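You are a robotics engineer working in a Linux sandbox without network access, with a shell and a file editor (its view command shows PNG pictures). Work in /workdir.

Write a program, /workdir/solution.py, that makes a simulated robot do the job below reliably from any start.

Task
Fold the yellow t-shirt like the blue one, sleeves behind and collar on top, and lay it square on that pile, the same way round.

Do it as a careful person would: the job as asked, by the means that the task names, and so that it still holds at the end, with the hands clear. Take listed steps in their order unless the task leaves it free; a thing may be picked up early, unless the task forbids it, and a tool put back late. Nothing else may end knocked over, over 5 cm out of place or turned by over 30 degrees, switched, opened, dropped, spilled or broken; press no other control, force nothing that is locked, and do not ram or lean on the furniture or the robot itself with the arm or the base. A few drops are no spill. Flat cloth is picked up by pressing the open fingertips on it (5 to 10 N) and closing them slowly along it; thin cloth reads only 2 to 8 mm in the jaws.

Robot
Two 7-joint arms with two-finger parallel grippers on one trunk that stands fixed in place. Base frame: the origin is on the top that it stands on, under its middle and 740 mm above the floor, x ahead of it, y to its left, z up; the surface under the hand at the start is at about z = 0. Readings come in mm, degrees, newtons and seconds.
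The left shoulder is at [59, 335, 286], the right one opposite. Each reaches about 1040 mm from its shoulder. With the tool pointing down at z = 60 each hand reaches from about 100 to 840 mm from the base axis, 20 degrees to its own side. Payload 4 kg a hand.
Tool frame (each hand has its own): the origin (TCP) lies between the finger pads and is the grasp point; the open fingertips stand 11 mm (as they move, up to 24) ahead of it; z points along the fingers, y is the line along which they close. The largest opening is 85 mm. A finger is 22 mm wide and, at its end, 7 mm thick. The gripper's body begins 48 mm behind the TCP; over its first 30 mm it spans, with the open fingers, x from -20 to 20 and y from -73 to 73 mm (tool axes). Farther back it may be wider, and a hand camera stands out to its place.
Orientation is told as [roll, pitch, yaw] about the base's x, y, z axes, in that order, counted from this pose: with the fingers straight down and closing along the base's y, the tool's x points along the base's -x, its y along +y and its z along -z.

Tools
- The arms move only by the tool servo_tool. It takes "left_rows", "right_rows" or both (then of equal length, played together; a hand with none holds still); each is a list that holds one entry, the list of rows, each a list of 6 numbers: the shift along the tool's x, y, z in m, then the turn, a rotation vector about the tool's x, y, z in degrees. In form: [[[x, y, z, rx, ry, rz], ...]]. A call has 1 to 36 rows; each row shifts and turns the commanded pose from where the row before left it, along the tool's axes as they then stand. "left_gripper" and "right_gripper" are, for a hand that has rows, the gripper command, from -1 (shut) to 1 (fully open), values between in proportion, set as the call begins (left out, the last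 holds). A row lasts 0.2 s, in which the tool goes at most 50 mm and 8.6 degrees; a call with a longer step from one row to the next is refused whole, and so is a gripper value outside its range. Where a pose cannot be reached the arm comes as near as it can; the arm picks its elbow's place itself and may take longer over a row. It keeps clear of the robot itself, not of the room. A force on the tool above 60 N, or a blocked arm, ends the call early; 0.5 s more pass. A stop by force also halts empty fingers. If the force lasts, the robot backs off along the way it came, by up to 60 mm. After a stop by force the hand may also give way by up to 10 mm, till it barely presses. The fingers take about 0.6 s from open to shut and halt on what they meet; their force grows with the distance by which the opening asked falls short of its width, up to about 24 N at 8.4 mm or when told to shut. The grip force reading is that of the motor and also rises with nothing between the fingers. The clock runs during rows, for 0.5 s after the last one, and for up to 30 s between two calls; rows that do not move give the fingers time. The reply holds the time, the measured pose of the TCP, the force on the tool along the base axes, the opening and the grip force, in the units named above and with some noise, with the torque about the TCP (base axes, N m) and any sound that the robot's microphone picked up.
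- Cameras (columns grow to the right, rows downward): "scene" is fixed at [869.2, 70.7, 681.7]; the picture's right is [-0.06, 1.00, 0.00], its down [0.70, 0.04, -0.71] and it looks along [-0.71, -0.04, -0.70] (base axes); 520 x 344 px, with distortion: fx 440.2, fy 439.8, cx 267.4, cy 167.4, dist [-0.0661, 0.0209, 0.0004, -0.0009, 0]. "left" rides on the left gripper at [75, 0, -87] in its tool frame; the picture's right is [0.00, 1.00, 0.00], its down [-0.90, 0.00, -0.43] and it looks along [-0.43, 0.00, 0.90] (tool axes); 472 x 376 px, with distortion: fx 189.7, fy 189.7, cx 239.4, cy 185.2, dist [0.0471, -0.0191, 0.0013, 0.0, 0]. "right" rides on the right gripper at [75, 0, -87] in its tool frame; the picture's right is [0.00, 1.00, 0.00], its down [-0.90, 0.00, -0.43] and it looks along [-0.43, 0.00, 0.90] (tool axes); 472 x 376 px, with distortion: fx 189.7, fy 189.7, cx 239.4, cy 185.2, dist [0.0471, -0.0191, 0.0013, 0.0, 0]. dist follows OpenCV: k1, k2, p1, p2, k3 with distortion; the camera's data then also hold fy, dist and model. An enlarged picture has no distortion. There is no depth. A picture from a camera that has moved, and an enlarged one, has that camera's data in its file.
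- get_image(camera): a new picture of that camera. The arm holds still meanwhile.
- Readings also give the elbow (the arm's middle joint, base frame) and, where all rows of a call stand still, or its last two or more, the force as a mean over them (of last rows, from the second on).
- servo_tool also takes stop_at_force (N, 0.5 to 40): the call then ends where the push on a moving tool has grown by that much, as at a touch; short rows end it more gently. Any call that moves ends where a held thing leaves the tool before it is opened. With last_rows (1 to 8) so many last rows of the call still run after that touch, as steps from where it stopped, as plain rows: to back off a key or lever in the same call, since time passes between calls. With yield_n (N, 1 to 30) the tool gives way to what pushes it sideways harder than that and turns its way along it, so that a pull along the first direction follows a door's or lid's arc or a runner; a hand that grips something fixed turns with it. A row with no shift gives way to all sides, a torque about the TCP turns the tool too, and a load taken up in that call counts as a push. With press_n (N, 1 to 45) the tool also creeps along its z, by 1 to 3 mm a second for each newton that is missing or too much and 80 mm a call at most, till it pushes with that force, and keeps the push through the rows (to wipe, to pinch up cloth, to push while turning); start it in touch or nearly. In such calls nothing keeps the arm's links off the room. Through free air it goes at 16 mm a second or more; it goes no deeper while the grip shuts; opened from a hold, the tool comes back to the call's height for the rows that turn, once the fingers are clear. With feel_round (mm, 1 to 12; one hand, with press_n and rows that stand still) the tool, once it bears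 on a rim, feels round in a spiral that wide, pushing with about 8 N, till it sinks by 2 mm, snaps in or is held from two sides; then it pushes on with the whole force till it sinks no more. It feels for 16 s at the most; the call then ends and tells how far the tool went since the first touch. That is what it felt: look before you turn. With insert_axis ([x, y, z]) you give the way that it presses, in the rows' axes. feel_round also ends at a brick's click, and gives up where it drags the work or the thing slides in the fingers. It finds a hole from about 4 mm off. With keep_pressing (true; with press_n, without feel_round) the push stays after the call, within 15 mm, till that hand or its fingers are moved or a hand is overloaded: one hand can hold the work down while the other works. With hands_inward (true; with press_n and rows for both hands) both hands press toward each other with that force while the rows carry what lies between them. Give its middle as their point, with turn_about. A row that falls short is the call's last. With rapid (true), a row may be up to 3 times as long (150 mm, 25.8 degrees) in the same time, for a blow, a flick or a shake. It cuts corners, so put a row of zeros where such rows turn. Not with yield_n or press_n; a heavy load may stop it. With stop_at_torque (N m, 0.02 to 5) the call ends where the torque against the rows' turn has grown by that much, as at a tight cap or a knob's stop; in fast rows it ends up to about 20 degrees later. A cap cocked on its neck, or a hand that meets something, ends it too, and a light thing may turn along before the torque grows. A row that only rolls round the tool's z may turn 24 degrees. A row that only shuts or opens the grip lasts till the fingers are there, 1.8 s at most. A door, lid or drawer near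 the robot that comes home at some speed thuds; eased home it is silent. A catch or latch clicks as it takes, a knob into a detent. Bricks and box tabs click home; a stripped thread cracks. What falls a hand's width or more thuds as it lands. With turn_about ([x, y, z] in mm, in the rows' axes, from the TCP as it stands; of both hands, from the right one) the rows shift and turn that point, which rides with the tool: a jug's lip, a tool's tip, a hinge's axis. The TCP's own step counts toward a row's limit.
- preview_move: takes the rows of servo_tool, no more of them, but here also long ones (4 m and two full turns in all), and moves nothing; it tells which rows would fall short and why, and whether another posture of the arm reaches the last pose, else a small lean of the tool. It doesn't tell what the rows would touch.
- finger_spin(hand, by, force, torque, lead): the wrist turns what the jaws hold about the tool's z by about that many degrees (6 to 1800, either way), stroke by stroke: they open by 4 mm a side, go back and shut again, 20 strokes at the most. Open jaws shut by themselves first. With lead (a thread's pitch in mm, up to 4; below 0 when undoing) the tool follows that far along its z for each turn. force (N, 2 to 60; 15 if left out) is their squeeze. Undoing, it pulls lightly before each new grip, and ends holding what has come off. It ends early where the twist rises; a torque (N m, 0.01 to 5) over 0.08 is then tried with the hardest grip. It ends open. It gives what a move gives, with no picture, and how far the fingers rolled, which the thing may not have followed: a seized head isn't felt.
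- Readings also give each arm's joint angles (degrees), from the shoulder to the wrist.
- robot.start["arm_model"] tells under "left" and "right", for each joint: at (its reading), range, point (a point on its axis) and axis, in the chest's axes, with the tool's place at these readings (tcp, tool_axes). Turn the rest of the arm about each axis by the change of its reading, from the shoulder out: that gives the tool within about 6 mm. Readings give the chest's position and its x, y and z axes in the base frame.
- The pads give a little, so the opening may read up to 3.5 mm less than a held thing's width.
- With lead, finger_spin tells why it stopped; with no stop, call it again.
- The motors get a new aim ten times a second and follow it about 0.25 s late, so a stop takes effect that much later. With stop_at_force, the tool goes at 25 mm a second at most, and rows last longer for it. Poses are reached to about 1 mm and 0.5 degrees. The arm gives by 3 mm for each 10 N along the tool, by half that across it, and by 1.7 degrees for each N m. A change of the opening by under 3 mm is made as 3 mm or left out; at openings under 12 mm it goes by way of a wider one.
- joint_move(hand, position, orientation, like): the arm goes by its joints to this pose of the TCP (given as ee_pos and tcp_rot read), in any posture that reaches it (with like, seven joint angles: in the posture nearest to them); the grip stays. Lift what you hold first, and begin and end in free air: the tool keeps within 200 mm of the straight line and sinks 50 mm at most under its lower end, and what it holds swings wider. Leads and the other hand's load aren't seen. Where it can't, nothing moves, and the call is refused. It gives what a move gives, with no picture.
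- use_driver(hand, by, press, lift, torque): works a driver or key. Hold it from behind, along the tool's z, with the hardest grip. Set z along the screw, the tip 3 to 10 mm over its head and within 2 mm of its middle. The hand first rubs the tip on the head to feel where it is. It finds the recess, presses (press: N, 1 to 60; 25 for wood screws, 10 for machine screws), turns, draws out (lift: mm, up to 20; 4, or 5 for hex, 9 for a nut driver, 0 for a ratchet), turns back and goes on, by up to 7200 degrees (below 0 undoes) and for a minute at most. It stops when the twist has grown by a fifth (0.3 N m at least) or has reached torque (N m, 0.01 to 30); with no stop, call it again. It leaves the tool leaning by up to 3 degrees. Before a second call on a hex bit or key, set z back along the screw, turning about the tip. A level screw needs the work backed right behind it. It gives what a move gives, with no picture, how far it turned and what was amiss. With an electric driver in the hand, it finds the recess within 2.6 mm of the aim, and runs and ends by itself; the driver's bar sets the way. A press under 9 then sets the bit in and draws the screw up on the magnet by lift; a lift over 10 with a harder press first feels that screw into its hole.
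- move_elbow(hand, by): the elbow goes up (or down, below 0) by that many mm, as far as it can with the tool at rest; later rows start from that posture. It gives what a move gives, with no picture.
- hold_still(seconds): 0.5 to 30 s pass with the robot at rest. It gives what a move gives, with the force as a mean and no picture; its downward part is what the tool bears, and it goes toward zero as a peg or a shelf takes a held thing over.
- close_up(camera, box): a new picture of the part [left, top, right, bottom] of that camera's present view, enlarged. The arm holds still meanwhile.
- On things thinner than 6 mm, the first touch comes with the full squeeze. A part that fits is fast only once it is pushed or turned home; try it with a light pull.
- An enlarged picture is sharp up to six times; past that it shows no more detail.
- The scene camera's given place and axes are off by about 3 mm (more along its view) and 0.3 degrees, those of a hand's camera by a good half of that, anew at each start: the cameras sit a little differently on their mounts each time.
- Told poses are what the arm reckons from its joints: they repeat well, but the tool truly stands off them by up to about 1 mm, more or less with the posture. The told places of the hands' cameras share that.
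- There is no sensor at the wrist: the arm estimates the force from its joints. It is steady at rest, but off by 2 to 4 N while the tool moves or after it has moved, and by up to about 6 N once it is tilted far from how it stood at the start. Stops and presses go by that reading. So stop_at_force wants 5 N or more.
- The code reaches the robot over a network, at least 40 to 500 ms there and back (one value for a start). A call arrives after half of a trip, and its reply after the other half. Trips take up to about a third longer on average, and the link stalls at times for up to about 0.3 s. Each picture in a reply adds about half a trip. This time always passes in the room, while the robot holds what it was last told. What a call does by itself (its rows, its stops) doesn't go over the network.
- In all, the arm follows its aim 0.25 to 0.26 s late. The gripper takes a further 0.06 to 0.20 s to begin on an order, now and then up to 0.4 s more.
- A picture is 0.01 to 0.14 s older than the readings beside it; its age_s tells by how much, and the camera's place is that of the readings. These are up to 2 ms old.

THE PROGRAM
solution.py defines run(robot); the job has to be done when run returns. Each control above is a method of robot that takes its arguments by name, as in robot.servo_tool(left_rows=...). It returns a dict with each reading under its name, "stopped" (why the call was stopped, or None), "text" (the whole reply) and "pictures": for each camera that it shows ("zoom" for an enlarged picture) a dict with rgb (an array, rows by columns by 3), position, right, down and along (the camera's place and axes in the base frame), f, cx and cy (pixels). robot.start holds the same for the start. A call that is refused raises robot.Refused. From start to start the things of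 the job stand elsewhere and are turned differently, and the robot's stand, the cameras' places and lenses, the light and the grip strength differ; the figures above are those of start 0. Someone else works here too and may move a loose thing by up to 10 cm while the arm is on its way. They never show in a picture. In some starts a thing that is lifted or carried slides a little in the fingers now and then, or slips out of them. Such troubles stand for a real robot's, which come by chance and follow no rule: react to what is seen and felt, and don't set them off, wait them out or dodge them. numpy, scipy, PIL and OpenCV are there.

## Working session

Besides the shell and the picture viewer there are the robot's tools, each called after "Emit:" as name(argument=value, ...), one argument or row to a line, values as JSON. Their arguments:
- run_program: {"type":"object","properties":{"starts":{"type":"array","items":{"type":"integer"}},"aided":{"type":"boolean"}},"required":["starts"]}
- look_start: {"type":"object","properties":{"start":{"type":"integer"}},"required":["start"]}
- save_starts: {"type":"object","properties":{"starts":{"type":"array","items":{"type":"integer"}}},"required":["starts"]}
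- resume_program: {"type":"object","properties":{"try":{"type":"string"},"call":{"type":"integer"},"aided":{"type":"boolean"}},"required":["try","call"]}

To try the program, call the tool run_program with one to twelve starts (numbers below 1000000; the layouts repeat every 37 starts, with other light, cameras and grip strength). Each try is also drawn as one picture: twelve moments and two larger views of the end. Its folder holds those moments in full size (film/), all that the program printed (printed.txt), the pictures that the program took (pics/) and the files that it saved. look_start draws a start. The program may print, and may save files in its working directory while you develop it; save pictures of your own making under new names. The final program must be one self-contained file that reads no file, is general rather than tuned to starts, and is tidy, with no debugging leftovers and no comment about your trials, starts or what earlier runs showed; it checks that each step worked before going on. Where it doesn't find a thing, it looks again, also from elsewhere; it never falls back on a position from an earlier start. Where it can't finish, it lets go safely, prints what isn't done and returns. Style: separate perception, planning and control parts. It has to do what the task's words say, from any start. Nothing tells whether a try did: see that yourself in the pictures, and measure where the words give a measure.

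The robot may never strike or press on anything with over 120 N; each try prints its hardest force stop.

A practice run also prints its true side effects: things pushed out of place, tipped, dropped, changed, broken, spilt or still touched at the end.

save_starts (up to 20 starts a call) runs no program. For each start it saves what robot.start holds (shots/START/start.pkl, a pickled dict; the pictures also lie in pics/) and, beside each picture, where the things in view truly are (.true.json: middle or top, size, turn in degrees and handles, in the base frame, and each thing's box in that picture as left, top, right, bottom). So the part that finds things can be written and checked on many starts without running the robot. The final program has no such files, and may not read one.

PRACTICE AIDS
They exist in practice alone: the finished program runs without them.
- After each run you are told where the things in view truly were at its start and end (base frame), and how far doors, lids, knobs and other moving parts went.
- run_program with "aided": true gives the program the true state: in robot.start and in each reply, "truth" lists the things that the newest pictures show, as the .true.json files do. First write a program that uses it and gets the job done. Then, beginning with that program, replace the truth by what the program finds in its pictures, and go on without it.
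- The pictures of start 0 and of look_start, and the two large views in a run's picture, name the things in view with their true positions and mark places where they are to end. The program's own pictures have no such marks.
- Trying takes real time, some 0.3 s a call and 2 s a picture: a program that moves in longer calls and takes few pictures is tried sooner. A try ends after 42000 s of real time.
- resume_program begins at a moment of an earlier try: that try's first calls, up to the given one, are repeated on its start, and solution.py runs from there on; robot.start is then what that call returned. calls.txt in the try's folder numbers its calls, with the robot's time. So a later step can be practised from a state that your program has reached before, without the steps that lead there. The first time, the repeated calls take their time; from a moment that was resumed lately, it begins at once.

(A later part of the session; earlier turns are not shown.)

View /workdir/tmp/a.png

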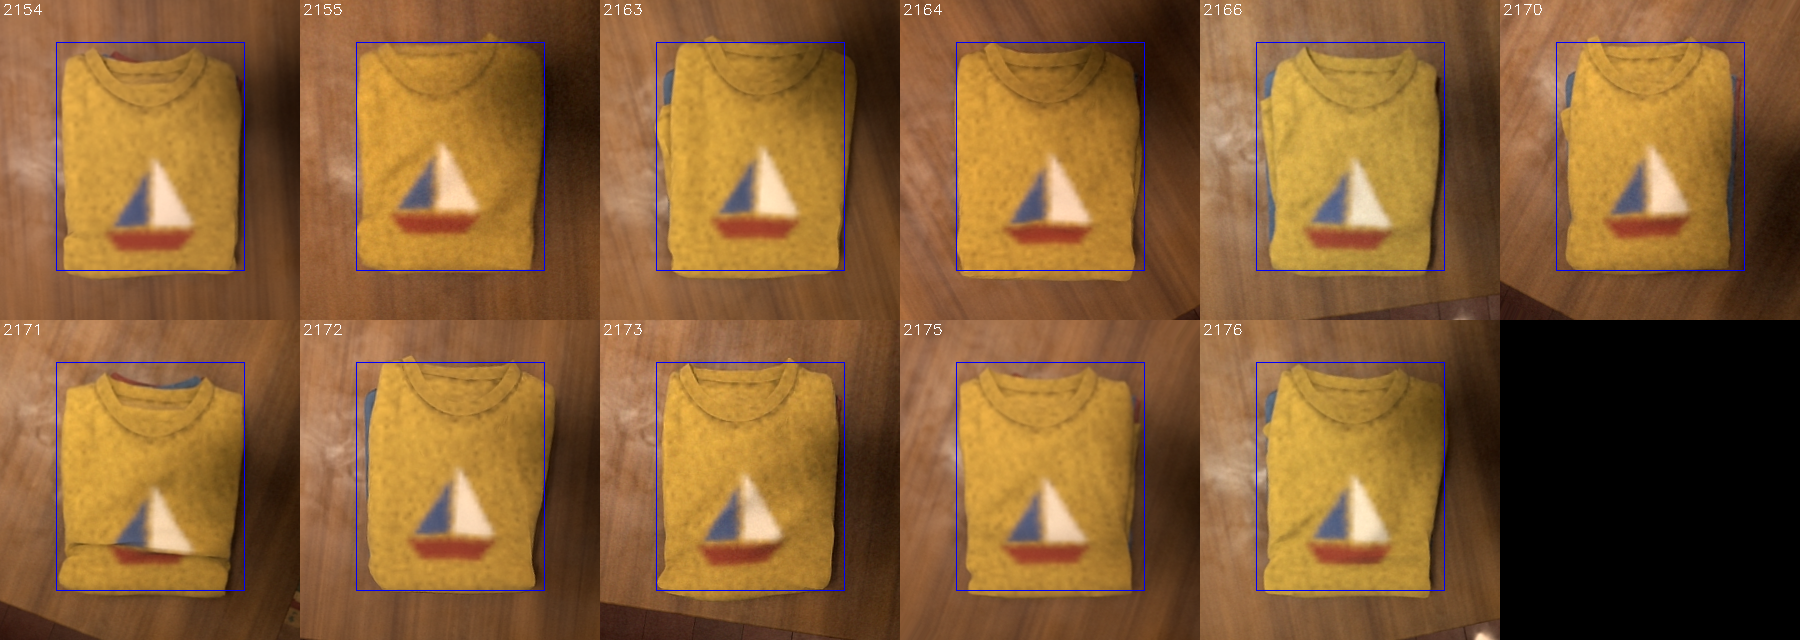

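```bash
cd /workdir && ls && wc -l src/*.py && cat dev/mk.sh && cat dev/tail.py && cat src/00_head.py
```

```text
dev
pics
runs
shots
solution.py
src
src_bak1
src_bak2
start0
tmp
  101 src/00_head.py
  389 src/10_see.py
  263 src/20_arm.py
  148 src/30_moves.py
  183 src/35_choose.py
  155 src/40_arms.py
  320 src/50_job.py
 1559 total
#!/bin/bash
# mk.sh [extra files...]: dev build
cd /workdir; cat src/*.py "$@" dev/tail.py > solution.py


# ---------------- development only: logging and recording
import time as _t, pickle as _pk
_LOG=open('log.txt','w',buffering=1)
def log(*a): print(*a,file=_LOG)
_np=[0]
LIMIT=globals().get("LIMIT",480)
class SystemExit_(Exception): pass
def _thing(truth,n): return next((t for t in truth or [] if n in t['name']),None)
class _Spy:
    def __init__(s,r): s._r=r; s.n=0; s.start=r.start; s.Refused=r.Refused; s.truth=r.start.get('truth')
    def __getattr__(s,name):
        f=getattr(s._r,name)
        def g(**k):
            t=_t.time()
            try: o=f(**k)
            except s.Refused as e: log('  REFUSED',name,k.get('hand'),str(e)[:160]); raise
            s.n+=1
            if o.get('truth'): s.truth=o['truth']
            if name in('get_image','close_up'):
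                y=_thing(o.get('truth'),'yellow'); b=_thing(o.get('truth'),'blue')
                if name=='get_image': log('#',s.n,'pic',k['camera'],y and {q:y[q] for q in('top_z','lies_open','own_corners','neck')},b and (b['centre'],b['yaw']))
            elif 'left_ee_pos' in o:
                hs=[h for h in HANDS if h+'_rows' in k or k.get('hand')==h]
                log('#',s.n,name[:5],'%.0fs'%(_t.time()-t),'t',o['clock'],'STOP '+str(o['stopped'])[:60] if o['stopped'] else '',*[f"{h[0]}{np.round(o[h+'_ee_pos']).astype(int).tolist()} F{o[h+'_ft_force']} w{o[h+'_width']} g{o[h+'_grasp_force']:.0f}" for h in hs],*[str(v)[:200] for q,v in o.items() if 'reach' in q or 'short' in q])
                if o['clock']>LIMIT+s.start['clock']: raise SystemExit_('dev limit')
            return o
        return g
def keep(name,obj):
    _np[0]+=1; _pk.dump(obj,open('k%02d_%s.pkl'%(_np[0],name),'wb'))
_run=run
def run(robot):
    global SPY
    SPY=_Spy(robot); t=_t.time()
    try: _run(SPY)
    except SystemExit_ as e: print(e)
    finally: log('END real %.0f s'%(_t.time()-t))
def _wrap(owner,name,after):
    g=globals() if owner is None else None
    f=g[name] if g else getattr(owner,name)
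    def w(*a,**k):
        t=_t.time(); r=f(*a,**k)
        try: after(r,_t.time()-t,*a,**k)
        except Exception as e: log('  logerr',name,repr(e))
        return r
    g.__setitem__(name,w) if g else setattr(owner,name,w)
def _F(f): return f and '(%.0f,%.0f,%.1f)'%(*f.origin,f.angle)
def _C(c): return 'cost %.1f plan %.1f %s'%(c.cost,c.plan.cost if c.plan else -1,_F(c.frame))
if 'Job' in globals():
    def _ls(r,t,p,c,rad,h=3.,table=None):
        keep('look',dict(p=p,c=c,r=rad,h=h,table=table,truth=SPY.truth)); log('  SHIRT k%02d'%_np[0],r and (int(area(r.outline)),bool(r.whole),int(r.print_area),len(r.blue)))
    _wrap(None,'see_shirt',_ls)
    _wrap(None,'see_pile',lambda r,t,*a:log('  PILE',_F(r)))
    _wrap(None,'find_table',lambda r,t,*a:log('  TABLE',r is not None and r.round().astype(int).tolist()))
    _wrap(None,'find_hem',lambda r,t,*a:log('  HEM',r and r[0].round().tolist()))
    _wrap(None,'match',lambda r,t,*a:log('  MATCH',_F(r[0]),'%.1f %.1f'%(np.percentile(r[2],80),r[2].max()),r[1][r[2].argmax()].round()))
    _wrap(None,'fit_pattern',lambda r,t,*a:log('  flaw %.2f'%r[1]))
    _wrap(None,'side_points',lambda r,t,*a:log('  SIDE',np.round(r).tolist()))
    _wrap(None,'hem_of_strip',lambda r,t,*a:log('  STRIP',np.round(r)))
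    _wrap(None,'see_folded',lambda r,t,*a:log('  FOLDED',_F(r[0]),np.round(r[1]),'flaw %.2f'%r[2],'rel',a[1].local(r[0].origin).round(1)))
    _wrap(None,'lies_as_before',lambda r,t,*a:r or (keep('hover',a),log('  MOVED? k%02d'%_np[0])))
    _wrap(Workplace,'find_folding_frames',lambda r,t,*a:log('  FRAMES %.0fs'%t,[('%.1f'%c,_F(f)) for c,f in r[:3]]))
    _wrap(Workplace,'choose_spread',lambda r,t,*a:log('== SPREAD',a[1].round().tolist(),_C(r)))
    _wrap(Workplace,'choose_pull',lambda r,t,*a:log('== PULL',a[1].round().tolist(),_C(r)))
    _wrap(Workplace,'choose_hem_lay',lambda r,t,*a:log('== HEMLAY %.0fs'%t,'up',a[3],_C(r[0]),'rest',r[1]))
    _take=Hands.take
    def _tk(s,m,p,*a): log('== take cost %.1f'%p.cost,{h:np.round(q[PINCH]).astype(int).tolist() for h,q in p.poses.items()}); return _take(s,m,p,*a)
    Hands.take=_tk
"""Fold the yellow t-shirt and lay it square on the pile of folded shirts.

The shirt is spread out, laid face down, folded at both sides and in half, and
turned over on to the pile. Every step starts from a new look at the shirt.
Lengths are in mm and angles in degrees, in the robot's base frame.
"""
from dataclasses import dataclass

import cv2
import numpy as np
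from scipy.spatial import cKDTree
from scipy.spatial.transform import Rotation

HANDS = ("left", "right")

# Half the outline of the flat shirt: (across from the middle, along from the neck).
HALF_PATTERN = np.array([(52, 0), (140, 45), (238, 102), (205, 178), (158, 178), (158, 438)], float)
PATTERN = np.vstack([HALF_PATTERN, HALF_PATTERN[::-1] * (-1, 1)])
BODY_WIDTH, BODY_LENGTH, SLEEVE_SPAN = 316.0, 438.0, 476.0
FOLDED_WIDTH, FOLDED_LENGTH = 180.0, 220.0
# The side creases run in toward the hem, which then stays hidden behind the chest: their (u, v) at both ends.
CREASE_U, CREASE_V = (95.0, 77.0), (0.0, BODY_LENGTH)
PILE_SIZE, PILE_HEIGHT = np.array([189.0, 229.0]), 42.0
CORNERS = np.array([(-1, -1), (1, -1), (1, 1), (-1, 1)]) / 2
PILE_CORNERS = CORNERS * PILE_SIZE

# Where the robot stands on the table: middle and radius of its three feet.
FEET = (((59, 335), 50), ((59, -335), 50), ((0, 0), 45))


# ================================================================ geometry

def length(v):
    return np.sqrt(np.einsum("...i,...i", v, v))[..., None]


def dot(a, b):
    return (a * b).sum(-1, keepdims=True)


def cross(a, b):
    return a[..., [1, 2, 0]] * b[..., [2, 0, 1]] - a[..., [2, 0, 1]] * b[..., [1, 2, 0]]


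def unit(v):
    return v / np.maximum(length(v), 1e-9)


def distance(a, b):
    return float(np.linalg.norm(np.subtract(a, b)))


def left_of(v):
    return np.stack([-v[..., 1], v[..., 0]], -1)


def direction(angle):
    return np.stack([np.cos(np.radians(angle)), np.sin(np.radians(angle))], -1)


def bearing(v):
    return np.degrees(np.arctan2(v[..., 1], v[..., 0]))


def nearest_turn(angle, reference):
    return angle + 360 * np.round((reference - angle) / 360)


def dense(polygon, spacing):
    """Points all round a polygon."""
    return np.vstack([np.linspace(a, b, int(distance(a, b) / spacing) + 1, endpoint=False)
                      for a, b in zip(polygon, np.roll(polygon, -1, 0))])


def mirrored(points):
    return np.vstack([points, np.array(points) * (-1, 1)]).astype(float)


@dataclass
class Frame:
    """Axes of a shirt on the table: v runs from the neck to the hem, u across."""
    origin: np.ndarray
    angle: float

    @property
    def v(self):
        return direction(self.angle)

    @property
    def u(self):
        return left_of(self.v)

    def world(self, uv):
        return self.origin + np.asarray(uv, float) @ np.array([self.u, self.v])

    def local(self, xy):
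        return (xy - self.origin) @ np.array([self.u, self.v]).T

    def moved(self, u, v, turn=0.0):
        return Frame(self.world((u, v)), self.angle + turn)
```

```bash
cd /workdir && cat src/10_see.py
```

```text
# ================================================================ perception

def project(picture, points):
    """Pixel columns and rows of points; far outside the picture where they are not in view."""
    ray = points - np.asarray(picture["position"])
    depth = ray @ np.asarray(picture["along"])
    x, y = (ray @ np.asarray(picture[axis]) / np.maximum(depth, 1) for axis in ("right", "down"))
    r2 = x * x + y * y
    k1, k2, p1, p2, k3 = picture.get("dist", (0,) * 5)
    gain = 1 + k1 * r2 + k2 * r2 ** 2 + k3 * r2 ** 3
    column = (x * gain + 2 * p1 * x * y + p2 * (r2 + 2 * x * x)) * picture["f"] + picture["cx"]
    row = (y * gain + p1 * (r2 + 2 * y * y) + 2 * p2 * x * y) * picture.get("fy", picture["f"]) + picture["cy"]
    unseen = (depth <= 1) | (r2 > 2.8)
    return np.where(unseen, -999, column), np.where(unseen, -999, row)


def at_height(xy, height):
    return np.concatenate([xy, np.full(xy.shape[:-1] + (1,), float(height))], -1)


def spread(mask, cells):
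    """The mask grown, or shrunk for a negative number, by so many cells."""
    disc = cv2.getStructuringElement(cv2.MORPH_ELLIPSE, (2 * abs(int(cells)) + 1,) * 2)
    return (cv2.dilate if cells > 0 else cv2.erode)(mask.astype(np.uint8), disc) > 0


class Grid:
    """A square of the table top, cut into cells."""

    def __init__(self, centre, radius, cell):
        self.corner, self.cell = np.asarray(centre, float) - radius, cell
        steps = np.arange(int(2 * radius / cell)) * cell
        self.points = self.corner + np.stack(np.meshgrid(steps, steps), -1)

    def sample(self, picture, height):
        """The picture as seen from above on a level plane, and which cells it covers."""
        column, row = project(picture, at_height(self.points, height))
        rows, columns = picture["rgb"].shape[:2]
        seen = (column >= 1) & (column < columns - 2) & (row >= 1) & (row < picture.get("free_rows", rows) - 2)
        rgb = cv2.remap(picture["rgb"].astype(np.float32), column.astype(np.float32), row.astype(np.float32),
                        cv2.INTER_LINEAR, borderMode=cv2.BORDER_REPLICATE)
        return rgb, seen

    def fill(self, polygon):
        mask = np.zeros(self.points.shape[:2], np.uint8)
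        cells = np.round((polygon - self.corner) / self.cell * 16).astype(np.int32)
        return cv2.fillPoly(mask, [cells], 1, shift=4) > 0

    def outlines(self, mask):
        """Outlines of the patches in a mask, the largest first."""
        found = cv2.findContours(mask.astype(np.uint8), cv2.RETR_EXTERNAL, cv2.CHAIN_APPROX_NONE)[0]
        return [c[:, 0] * self.cell + self.corner for c in sorted(found, key=cv2.contourArea, reverse=True)]

    def read(self, values, xy):
        cells = np.clip(np.round((xy - self.corner) / self.cell).astype(int), 0, len(values) - 1)
        return values[cells[..., 1], cells[..., 0]]


def area(outline):
    return cv2.contourArea(outline.astype(np.float32))


def middle(outline):
    m = cv2.moments(outline.astype(np.float32))
    return np.array([m["m10"], m["m01"]]) / m["m00"] if m["m00"] else outline.mean(0)


class Colours:
    """Cloth colours in a top view, judged against the table's colour in the same view."""

    def __init__(self, rgb, region):
        red, green, blue = np.moveaxis(np.log(cv2.GaussianBlur(rgb, (0, 0), 0.9) + 4), -1, 0)
        warmth = red - blue
        hue = (green - blue) / np.maximum(warmth, 0.3)
        lit = region & (warmth > 0.3) & (hue > 0.4) & (red > np.log(30))
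        if lit.sum() < 50:
            lit = np.ones_like(region)
        wood = lit & (hue <= np.percentile(hue[lit], 25) + 0.12)
        for _ in range(2):
            wood = lit & (hue <= np.median(hue[wood]) + 0.1)
        hue = hue - np.median(hue[wood])
        self.warmth = warmth - np.median(warmth[wood])
        self.brightness = green - np.median(green[wood])
        shade = np.maximum(-0.5 - self.brightness, 0)
        self.yellow = region & (hue > 0.115 + 0.04 * shade) & (self.warmth > -0.2) & (self.brightness > -1.5)
        self.blue = region & (self.warmth < -0.75) & (self.brightness > -1.6)
        self.red = region & (red - green > np.median((red - green)[wood]) + 0.33) & (self.brightness > -1.5)


def sharp_edges(grid, details, usable, floor, standing):
    """Some (point, outward normal) of lines along which both pictures get darker toward the floor."""
    slopes = [-np.stack(np.gradient(detail)[::-1], -1)[usable] for detail in details]
    points, lines = grid.points[usable], []
    for normal in direction(np.arange(-150, 151, 1.0)):
        steps = np.minimum(*(slope @ normal - abs(slope @ left_of(normal)) for slope in slopes))
        on_edge = steps > 0.008
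        for beyond in (28, 48):
            on_edge[on_edge] = grid.read(floor, points[on_edge] + normal * beyond) | (steps[on_edge] > 0.024)
        edge = np.zeros_like(usable)
        edge[usable] = on_edge
        votes = np.histogram(points[on_edge] @ normal, 250, (0, 1000), weights=steps[on_edge])[0]
        votes = np.convolve(votes, (1, 2, 1), "same")
        for peak in np.flatnonzero((votes > 1.2) & (votes >= np.roll(votes, 1)) & (votes > np.roll(votes, -1))):
            centre = normal * (peak * 4 + 2)
            if ((standing - centre) @ normal).max() < 10:
                along = centre + left_of(normal) * np.arange(-1000, 1000, 8.0)[:, None]
                along = along[grid.read(usable, along)]
                lines.append((votes[peak], centre, normal, along, grid.read(edge, along)))
    edges = []
    for share in (0.6, 0.5, 0.4, 0.3):
        for _, centre, normal, along, on_edge in sorted(lines, key=lambda line: -line[0]):
            inside = within(edges, along, 16)
            if (on_edge & inside).sum() >= 7 / share and on_edge[inside].mean() > share:
                edges.append((centre, normal))
    return edges


def faint_edge(points, floor, standing):
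    """A (point, outward normal) of the line that cuts off the most floor and the least table, if that is much."""
    best, edge = 1200, None
    for normal in direction(np.arange(-150, 151, 2.0)):
        gains = np.histogram(points @ normal, 250, (0, 1000), weights=np.where(floor, 1.0, -1.0))[0]
        gains = np.cumsum(gains[::-1])[::-1] * (np.arange(250) * 4 > (standing @ normal).max())
        if gains.max() > best:
            best, edge = gains.max(), (normal * (gains.argmax() * 4 + 10), normal)
    return edge


def within(edges, points, margin=0):
    inside = np.ones(points.shape[:-1], bool)
    for centre, normal in edges:
        inside &= (points - centre) @ normal < -margin
    return inside


def find_table(pictures, pile_corners):
    """The convex outline of the table ahead of the robot, or None.

    Seen from above on the table's plane, two pictures from different places
    agree on the table and on its edges, but not on the floor beyond them.
    """
    grid = Grid((350, 0), 850, 4.0)
    details, darks = [], []
    usable = grid.points[..., 0] > 40
    for picture in pictures:
        rgb, seen = grid.sample(picture, 0)
        level = np.log(rgb[..., 0] + rgb[..., 1] + 16)
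        details.append(cv2.GaussianBlur(level, (0, 0), 1.2) - cv2.GaussianBlur(level, (0, 0), 5))
        colours = Colours(rgb, seen & (length(grid.points - (300, 0))[..., 0] < 300))
        cloth = colours.yellow | spread(grid.fill(pile_corners), 3)
        darks.append(colours.brightness < -1)
        usable &= spread(seen, -3) & ~spread(spread(cloth, -8), 12)
    floor = (cv2.GaussianBlur(abs(details[0] - details[1]), (0, 0), 2) > 0.035) | darks[0] & darks[1]
    standing = np.vstack([pile_corners, [foot for foot, _ in FEET]])
    edges = sharp_edges(grid, details, usable, floor, standing)
    for _ in range(2):
        inside = usable & within(edges, grid.points, 45) & (abs(grid.points[..., 1]) < 600) & (grid.points[..., 0] > 250)
        edges += filter(None, [faint_edge(grid.points[inside], floor[inside], standing)])
    polygon = np.array([(-40, -600), (1000, -600), (1000, 600), (-40, 600)], np.float32)
    for centre, normal in edges:
        sheet = centre + np.array([(0, -3000), (0, 3000), (-3000, 3000), (-3000, -3000)]) @ [normal, left_of(normal)]
        polygon = cv2.intersectConvexConvex(polygon, sheet.astype(np.float32))[1][:, 0]
    return polygon.astype(float) if edges else None


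def find_patches(pictures, colour, table=None):
    """Rough places of yellow or blue cloth, the likeliest first."""
    grid = Grid((200, 0), 900, 4.0)
    region = length(grid.points - (100, 0))[..., 0] < 850
    if table is not None:
        region &= spread(grid.fill(table), 10)
    for foot, radius in FEET:
        region &= length(grid.points - foot)[..., 0] > radius
    patches = []
    for picture in pictures:
        rgb, seen = grid.sample(picture, 35)
        colours = Colours(rgb, seen & region)
        mask = getattr(colours, colour) & (colours.brightness > (-0.3 if colour == "yellow" else -1.2))
        if colour == "blue":
            mask &= np.log((rgb[..., 2] + 4) / (rgb[..., 0] + 4)) > -0.1
        for patch in grid.outlines(spread(spread(spread(mask, 2), -9), 7))[:3]:
            if area(patch) > 6000:
                patches.append((middle(patch), min(area(patch), 40000)))
    support = [sum(size for other, size in patches if distance(place, other) < 90) + own / 10 for place, own in patches]
    places = []
    for i in np.argsort(support)[::-1]:
        if all(distance(patches[i][0], place) > 120 for place in places):
            places.append(patches[i][0])
    return places


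@dataclass
class Shirt:
    """The yellow shirt as one picture shows it."""
    outline: np.ndarray
    whole: bool  # none of it is out of view
    print_area: float  # of the red part of its chest print
    print_place: np.ndarray
    blue: np.ndarray  # points round it where the blue shirt shows


def see_shirt(picture, centre, radius, height=3.0, table=None):
    grid = Grid(centre, radius + 90, 1.5)
    rgb, seen = grid.sample(picture, height)
    colours = Colours(rgb, seen if table is None else seen & spread(grid.fill(table), 8))
    outlines = grid.outlines(spread(spread(spread(colours.yellow, -1), 3), -2))
    if not outlines or area(outlines[0]) < 5000:
        return None
    outline = outlines[0]
    inner = spread(grid.fill(cv2.convexHull(outline.astype(np.float32))[:, 0]), -3) & spread(grid.fill(outline), 14)
    printed = spread(spread(inner & colours.red, -1), 1)
    seen[[0, -1]] = seen[:, [0, -1]] = False
    return Shirt(outline, grid.read(spread(seen, -3), outline).all(), printed.sum() * grid.cell ** 2,
                 grid.points[printed].mean(0) if printed.any() else middle(outline),
                 grid.points[spread(colours.blue & (colours.brightness > -1) & ~inner, -5) & spread(inner, 45)])


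def fit_rectangle(outline, guess=None):
    """A frame at the middle of the rectangle that most of the outline keeps to, and its size (across, along).

    The frame is turned like the guess, or else has v along the longer side.
    """
    centre, size, angle = cv2.minAreaRect(outline.astype(np.float32))
    angle += 90 * (round((guess.angle - angle) / 90) if guess else size[0] < size[1])
    fits = []
    for frame in (Frame(np.array(centre), angle + turn) for turn in np.arange(-10, 10.1, 0.5)):
        u, v = frame.local(outline).T
        flanks = [u[(abs(v) < 0.36 * np.ptp(v)) & (u * sign > 0)] for sign in (-1, 1)]
        ends = [v[(abs(u) < 0.35 * np.ptp(u)) & (v * sign > 0)] for sign in (-1, 1)]
        if min(map(len, flanks + ends)) > 10:
            misfit = sum(np.minimum((edge - np.median(edge)) ** 2, 49).mean() for edge in flanks + ends)
            edges = np.array([[np.median(flank) for flank in flanks], [np.percentile(ends[0], 15), np.percentile(ends[1], 85)]])
            fits.append((misfit, frame.moved(*edges.mean(1)), np.ptp(edges, axis=1)))
    return min(fits, key=lambda fit: fit[0])[1:] if fits else (Frame(np.array(centre), angle), np.ones(2))


def see_pile(picture, centre, radius):
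    """The frame of the pile's top shirt, its origin in the middle and v pointing away from the collar, or None."""
    grid = Grid(centre, radius + 60, 1.5)
    rgb, seen = grid.sample(picture, PILE_HEIGHT - 3)
    colours = Colours(rgb, seen)
    outlines = grid.outlines(spread(spread(colours.blue, -2), 2))
    if not outlines or not 0.72 < area(outlines[0]) / (FOLDED_WIDTH * FOLDED_LENGTH) < 1.2:
        return None
    frame, size = fit_rectangle(outlines[0])
    if abs(size - (FOLDED_WIDTH, FOLDED_LENGTH)).max() > 20:
        return None
    # The shoulders cut the corners of the collar end.
    u, v = frame.local(outlines[0]).T
    squareness = [sum((u * side + v * end).max() for side in (-1, 1)) for end in (-1, 1)]
    return frame.moved(0, 0, 0 if squareness[1] > squareness[0] else 180)


def inset_point(outline, tip, depth):
    """The point so far inside the cloth from a tip of its outline."""
    grid = Grid(tip, 40, 2.0)
    near = grid.fill(outline) & (length(grid.points - tip)[..., 0] < 40)
    return tip + depth * unit(grid.points[near].mean(0) - tip) if near.any() else tip


def find_tips(outline):
    """Corners that stick out of the cloth, each with the angle by which the outline turns there."""
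    hull = cv2.approxPolyDP(cv2.convexHull(outline.astype(np.float32)), 9, True)[:, 0].astype(float)
    edges = unit(np.roll(hull, -1, 0) - hull)
    turns = np.degrees(np.arccos(np.clip(dot(edges, np.roll(edges, 1, 0))[:, 0], -1, 1)))
    return hull, turns


def find_hem(outline):
    """The hem's two corners and the direction from it into the shirt, or None."""
    found = []
    for angle in range(0, 360, 10):
        frame = Frame(middle(outline), angle)
        for _ in range(2):
            u, v = frame.local(outline).T
            end = v > v.max() - 70
            corners = np.array([outline[np.argmax(np.where(end, v + side * u, -np.inf))] for side in (-1, 1)])
            frame = Frame(corners.mean(0), bearing(corners[1] - corners[0]) - 90)
        width = distance(*corners)
        u, v = frame.local(outline).T
        edge = v[(abs(u) < width / 2 - 25) & (v > -70)]
        flanks = [u[(u * side > 0) & (abs(v + 65) < 35)] * side for side in (-1, 1)]
        if abs(width - BODY_WIDTH + 12) > 32 or len(edge) < 100 or min(map(len, flanks)) < 20:
            continue
        flaws = sorted(abs(flank - width / 2).max() / 32 for flank in flanks)
        flaw = max(abs(edge).max() / 22, flaws[0], min(flaws[1], 2 * flaws[0] + abs(edge).max() / 20))
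        if flaw < 1:
            found.append((flaw + min(flaws[1], 2) + abs(width - BODY_WIDTH + 6) / 30, corners, -frame.v))
    return min(found, key=lambda hem: hem[0])[1:] if found else None


def crease(v):
    """How far from the middle a side is folded."""
    return np.interp(v, CREASE_V, CREASE_U)


def folded_pattern(sides):
    """The shirt's outline once these sides are folded over."""
    u, v = dense(PATTERN, 10).T
    return np.stack([np.where(np.isin(np.sign(u), sides), np.clip(u, -crease(v), crease(v)), u), v], -1)


def match(outline, pattern, frame):
    """The frame, from a first guess, that lays the pattern on the outline, and the offset at each pattern point."""
    points = dense(pattern, 5)
    tree = cKDTree(outline)
    frame = Frame(frame.origin + middle(outline) - middle(frame.world(pattern)), frame.angle)
    for _ in range(25):
        placed = frame.world(points)
        gaps, nearest = tree.query(placed)
        weights = 1 / (1 + (gaps / 8) ** 2)
        centre = weights @ placed / weights.sum()
        pull, arms = outline[nearest] - placed, placed - centre
        turn = np.degrees(weights @ dot(left_of(arms), pull)[:, 0] / (weights @ dot(arms, arms)[:, 0]))
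        swung = Frame(centre, 0).local(frame.origin)
        frame = Frame(Frame(centre, turn).world(swung) + weights @ pull / weights.sum(), frame.angle + turn)
    uv = frame.local(outline)
    gaps = np.concatenate([tree.query(frame.world(points))[0], cKDTree(points).query(uv)[0]])
    return frame, np.vstack([points, uv]), gaps


def fit_pattern(outline, sides, guess):
    """The shirt's frame with these sides folded, and its worst flaw as a share of what may pass.

    The tip of a sleeve that is not yet folded may be turned under: the fold takes it along.
    """
    frame, uv, gaps = match(outline, folded_pattern(sides), guess)
    on_sleeve = (abs(uv[:, 0]) > BODY_WIDTH / 2 - 12) & (uv[:, 1] < 215) & ~np.isin(np.sign(uv[:, 0]), sides)
    allowed = np.where(on_sleeve, 76 if sides else 64, 28 if sides else 24)
    return frame, max(np.percentile(gaps[~on_sleeve], 80) / (12 if sides else 10), (gaps / allowed).max())


def like_a_hem(outline, one, other):
    """Whether the outline runs straight from one tip to the other, about as far as the hem is wide."""
    gaps = cKDTree(outline).query(np.linspace(one, other, 20))[0]
    return 225 < distance(one, other) < BODY_WIDTH + 20 and gaps.max() < 14


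def tip_pairs(outline, held=(), keep_one=False):
    """Pairs of points to lift the shirt by, the best first: far apart or like a hem's corners, and not both just held."""
    tips, turns = find_tips(outline)
    points = np.array([inset_point(outline, tip, 17) for tip in tips])
    old = [any(distance(tip, place) < 60 for place in held) for tip in tips]
    opened = area(outline) > BODY_LENGTH * BODY_WIDTH / 2
    pairs = [(distance(tips[i], tips[j]) + (turns[i] + turns[j]) * (2 if len(held) else 0.1)
              + 400 * (opened and min(turns[i], turns[j]) > 55 and like_a_hem(outline, tips[i], tips[j]))
              - (0, -150 if keep_one else 250, 900)[old[i] + old[j]], i, j)
             for i in range(len(tips)) for j in range(i) if distance(points[i], points[j]) > 140]
    return [points[[i, j]] for _, i, j in sorted(pairs, reverse=True)]


def side_points(outline, frame, side):
    """Where to pinch the sleeve and the hem corner of one side, as (distance from the middle, v)."""
    uv = frame.local(outline) * (side, 1)
    sleeve = uv[np.argmax(np.where(uv[:, 1] < 230, uv @ (1, -0.36), -np.inf))]
    return sleeve + (-15, 8), uv[np.argmax(uv @ (1, 1))] + (-8, -11)


def hem_of_strip(outline, frame):
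    """Once both sides are folded: the hem's middle (u), half the distance of two hands on it, and its v.

    Last comes how far the outer layer of cloth ends short of the inner one, which shows as a step in the outline.
    """
    u, v = frame.local(outline).T
    end = u[v > v.max() - 50]
    centre, width = (end.max() + end.min()) / 2, np.ptp(end)
    hem = np.median(v[(v > v.max() - 25) & (abs(u - centre) < width / 2 - 10)])
    step = hem - max(v[(u - centre) * side > width / 2 - 6].max() for side in (-1, 1))
    return centre, width / 2 - 10, hem, min(step, 30) if step > 12 else 0


def see_folded(outline, guess):
    """The folded shirt's frame, turned like the guess, its size, and its flaws as a share of what may pass."""
    frame, size = fit_rectangle(outline, guess)
    sticking_out = (abs(frame.local(outline)) - size / 2).max()
    return frame, size, max(abs(size - PILE_SIZE).max() / 24, sticking_out / 15, (1 - area(outline) / size.prod()) / 0.12)


def lies_as_before(picture, outline, point, height, table):
    """Whether the cloth round the point still keeps to the outline."""
    grid = Grid(point, 220, 2.5)
    rgb, seen = grid.sample(picture, height)
    seen &= grid.fill(table) | spread(grid.fill(outline), 30) & (height > PILE_HEIGHT)
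    seen &= ~spread(rgb[..., 0] > 245, 2)
    colours = Colours(rgb, seen)
    before = grid.fill(outline)
    changed = colours.yellow & ~spread(before, 6) | spread(before, -6) & ~spread(colours.yellow | colours.red, 3)
    return (changed & seen & (length(grid.points - point)[..., 0] < 55)).sum() * grid.cell ** 2 < 500
```

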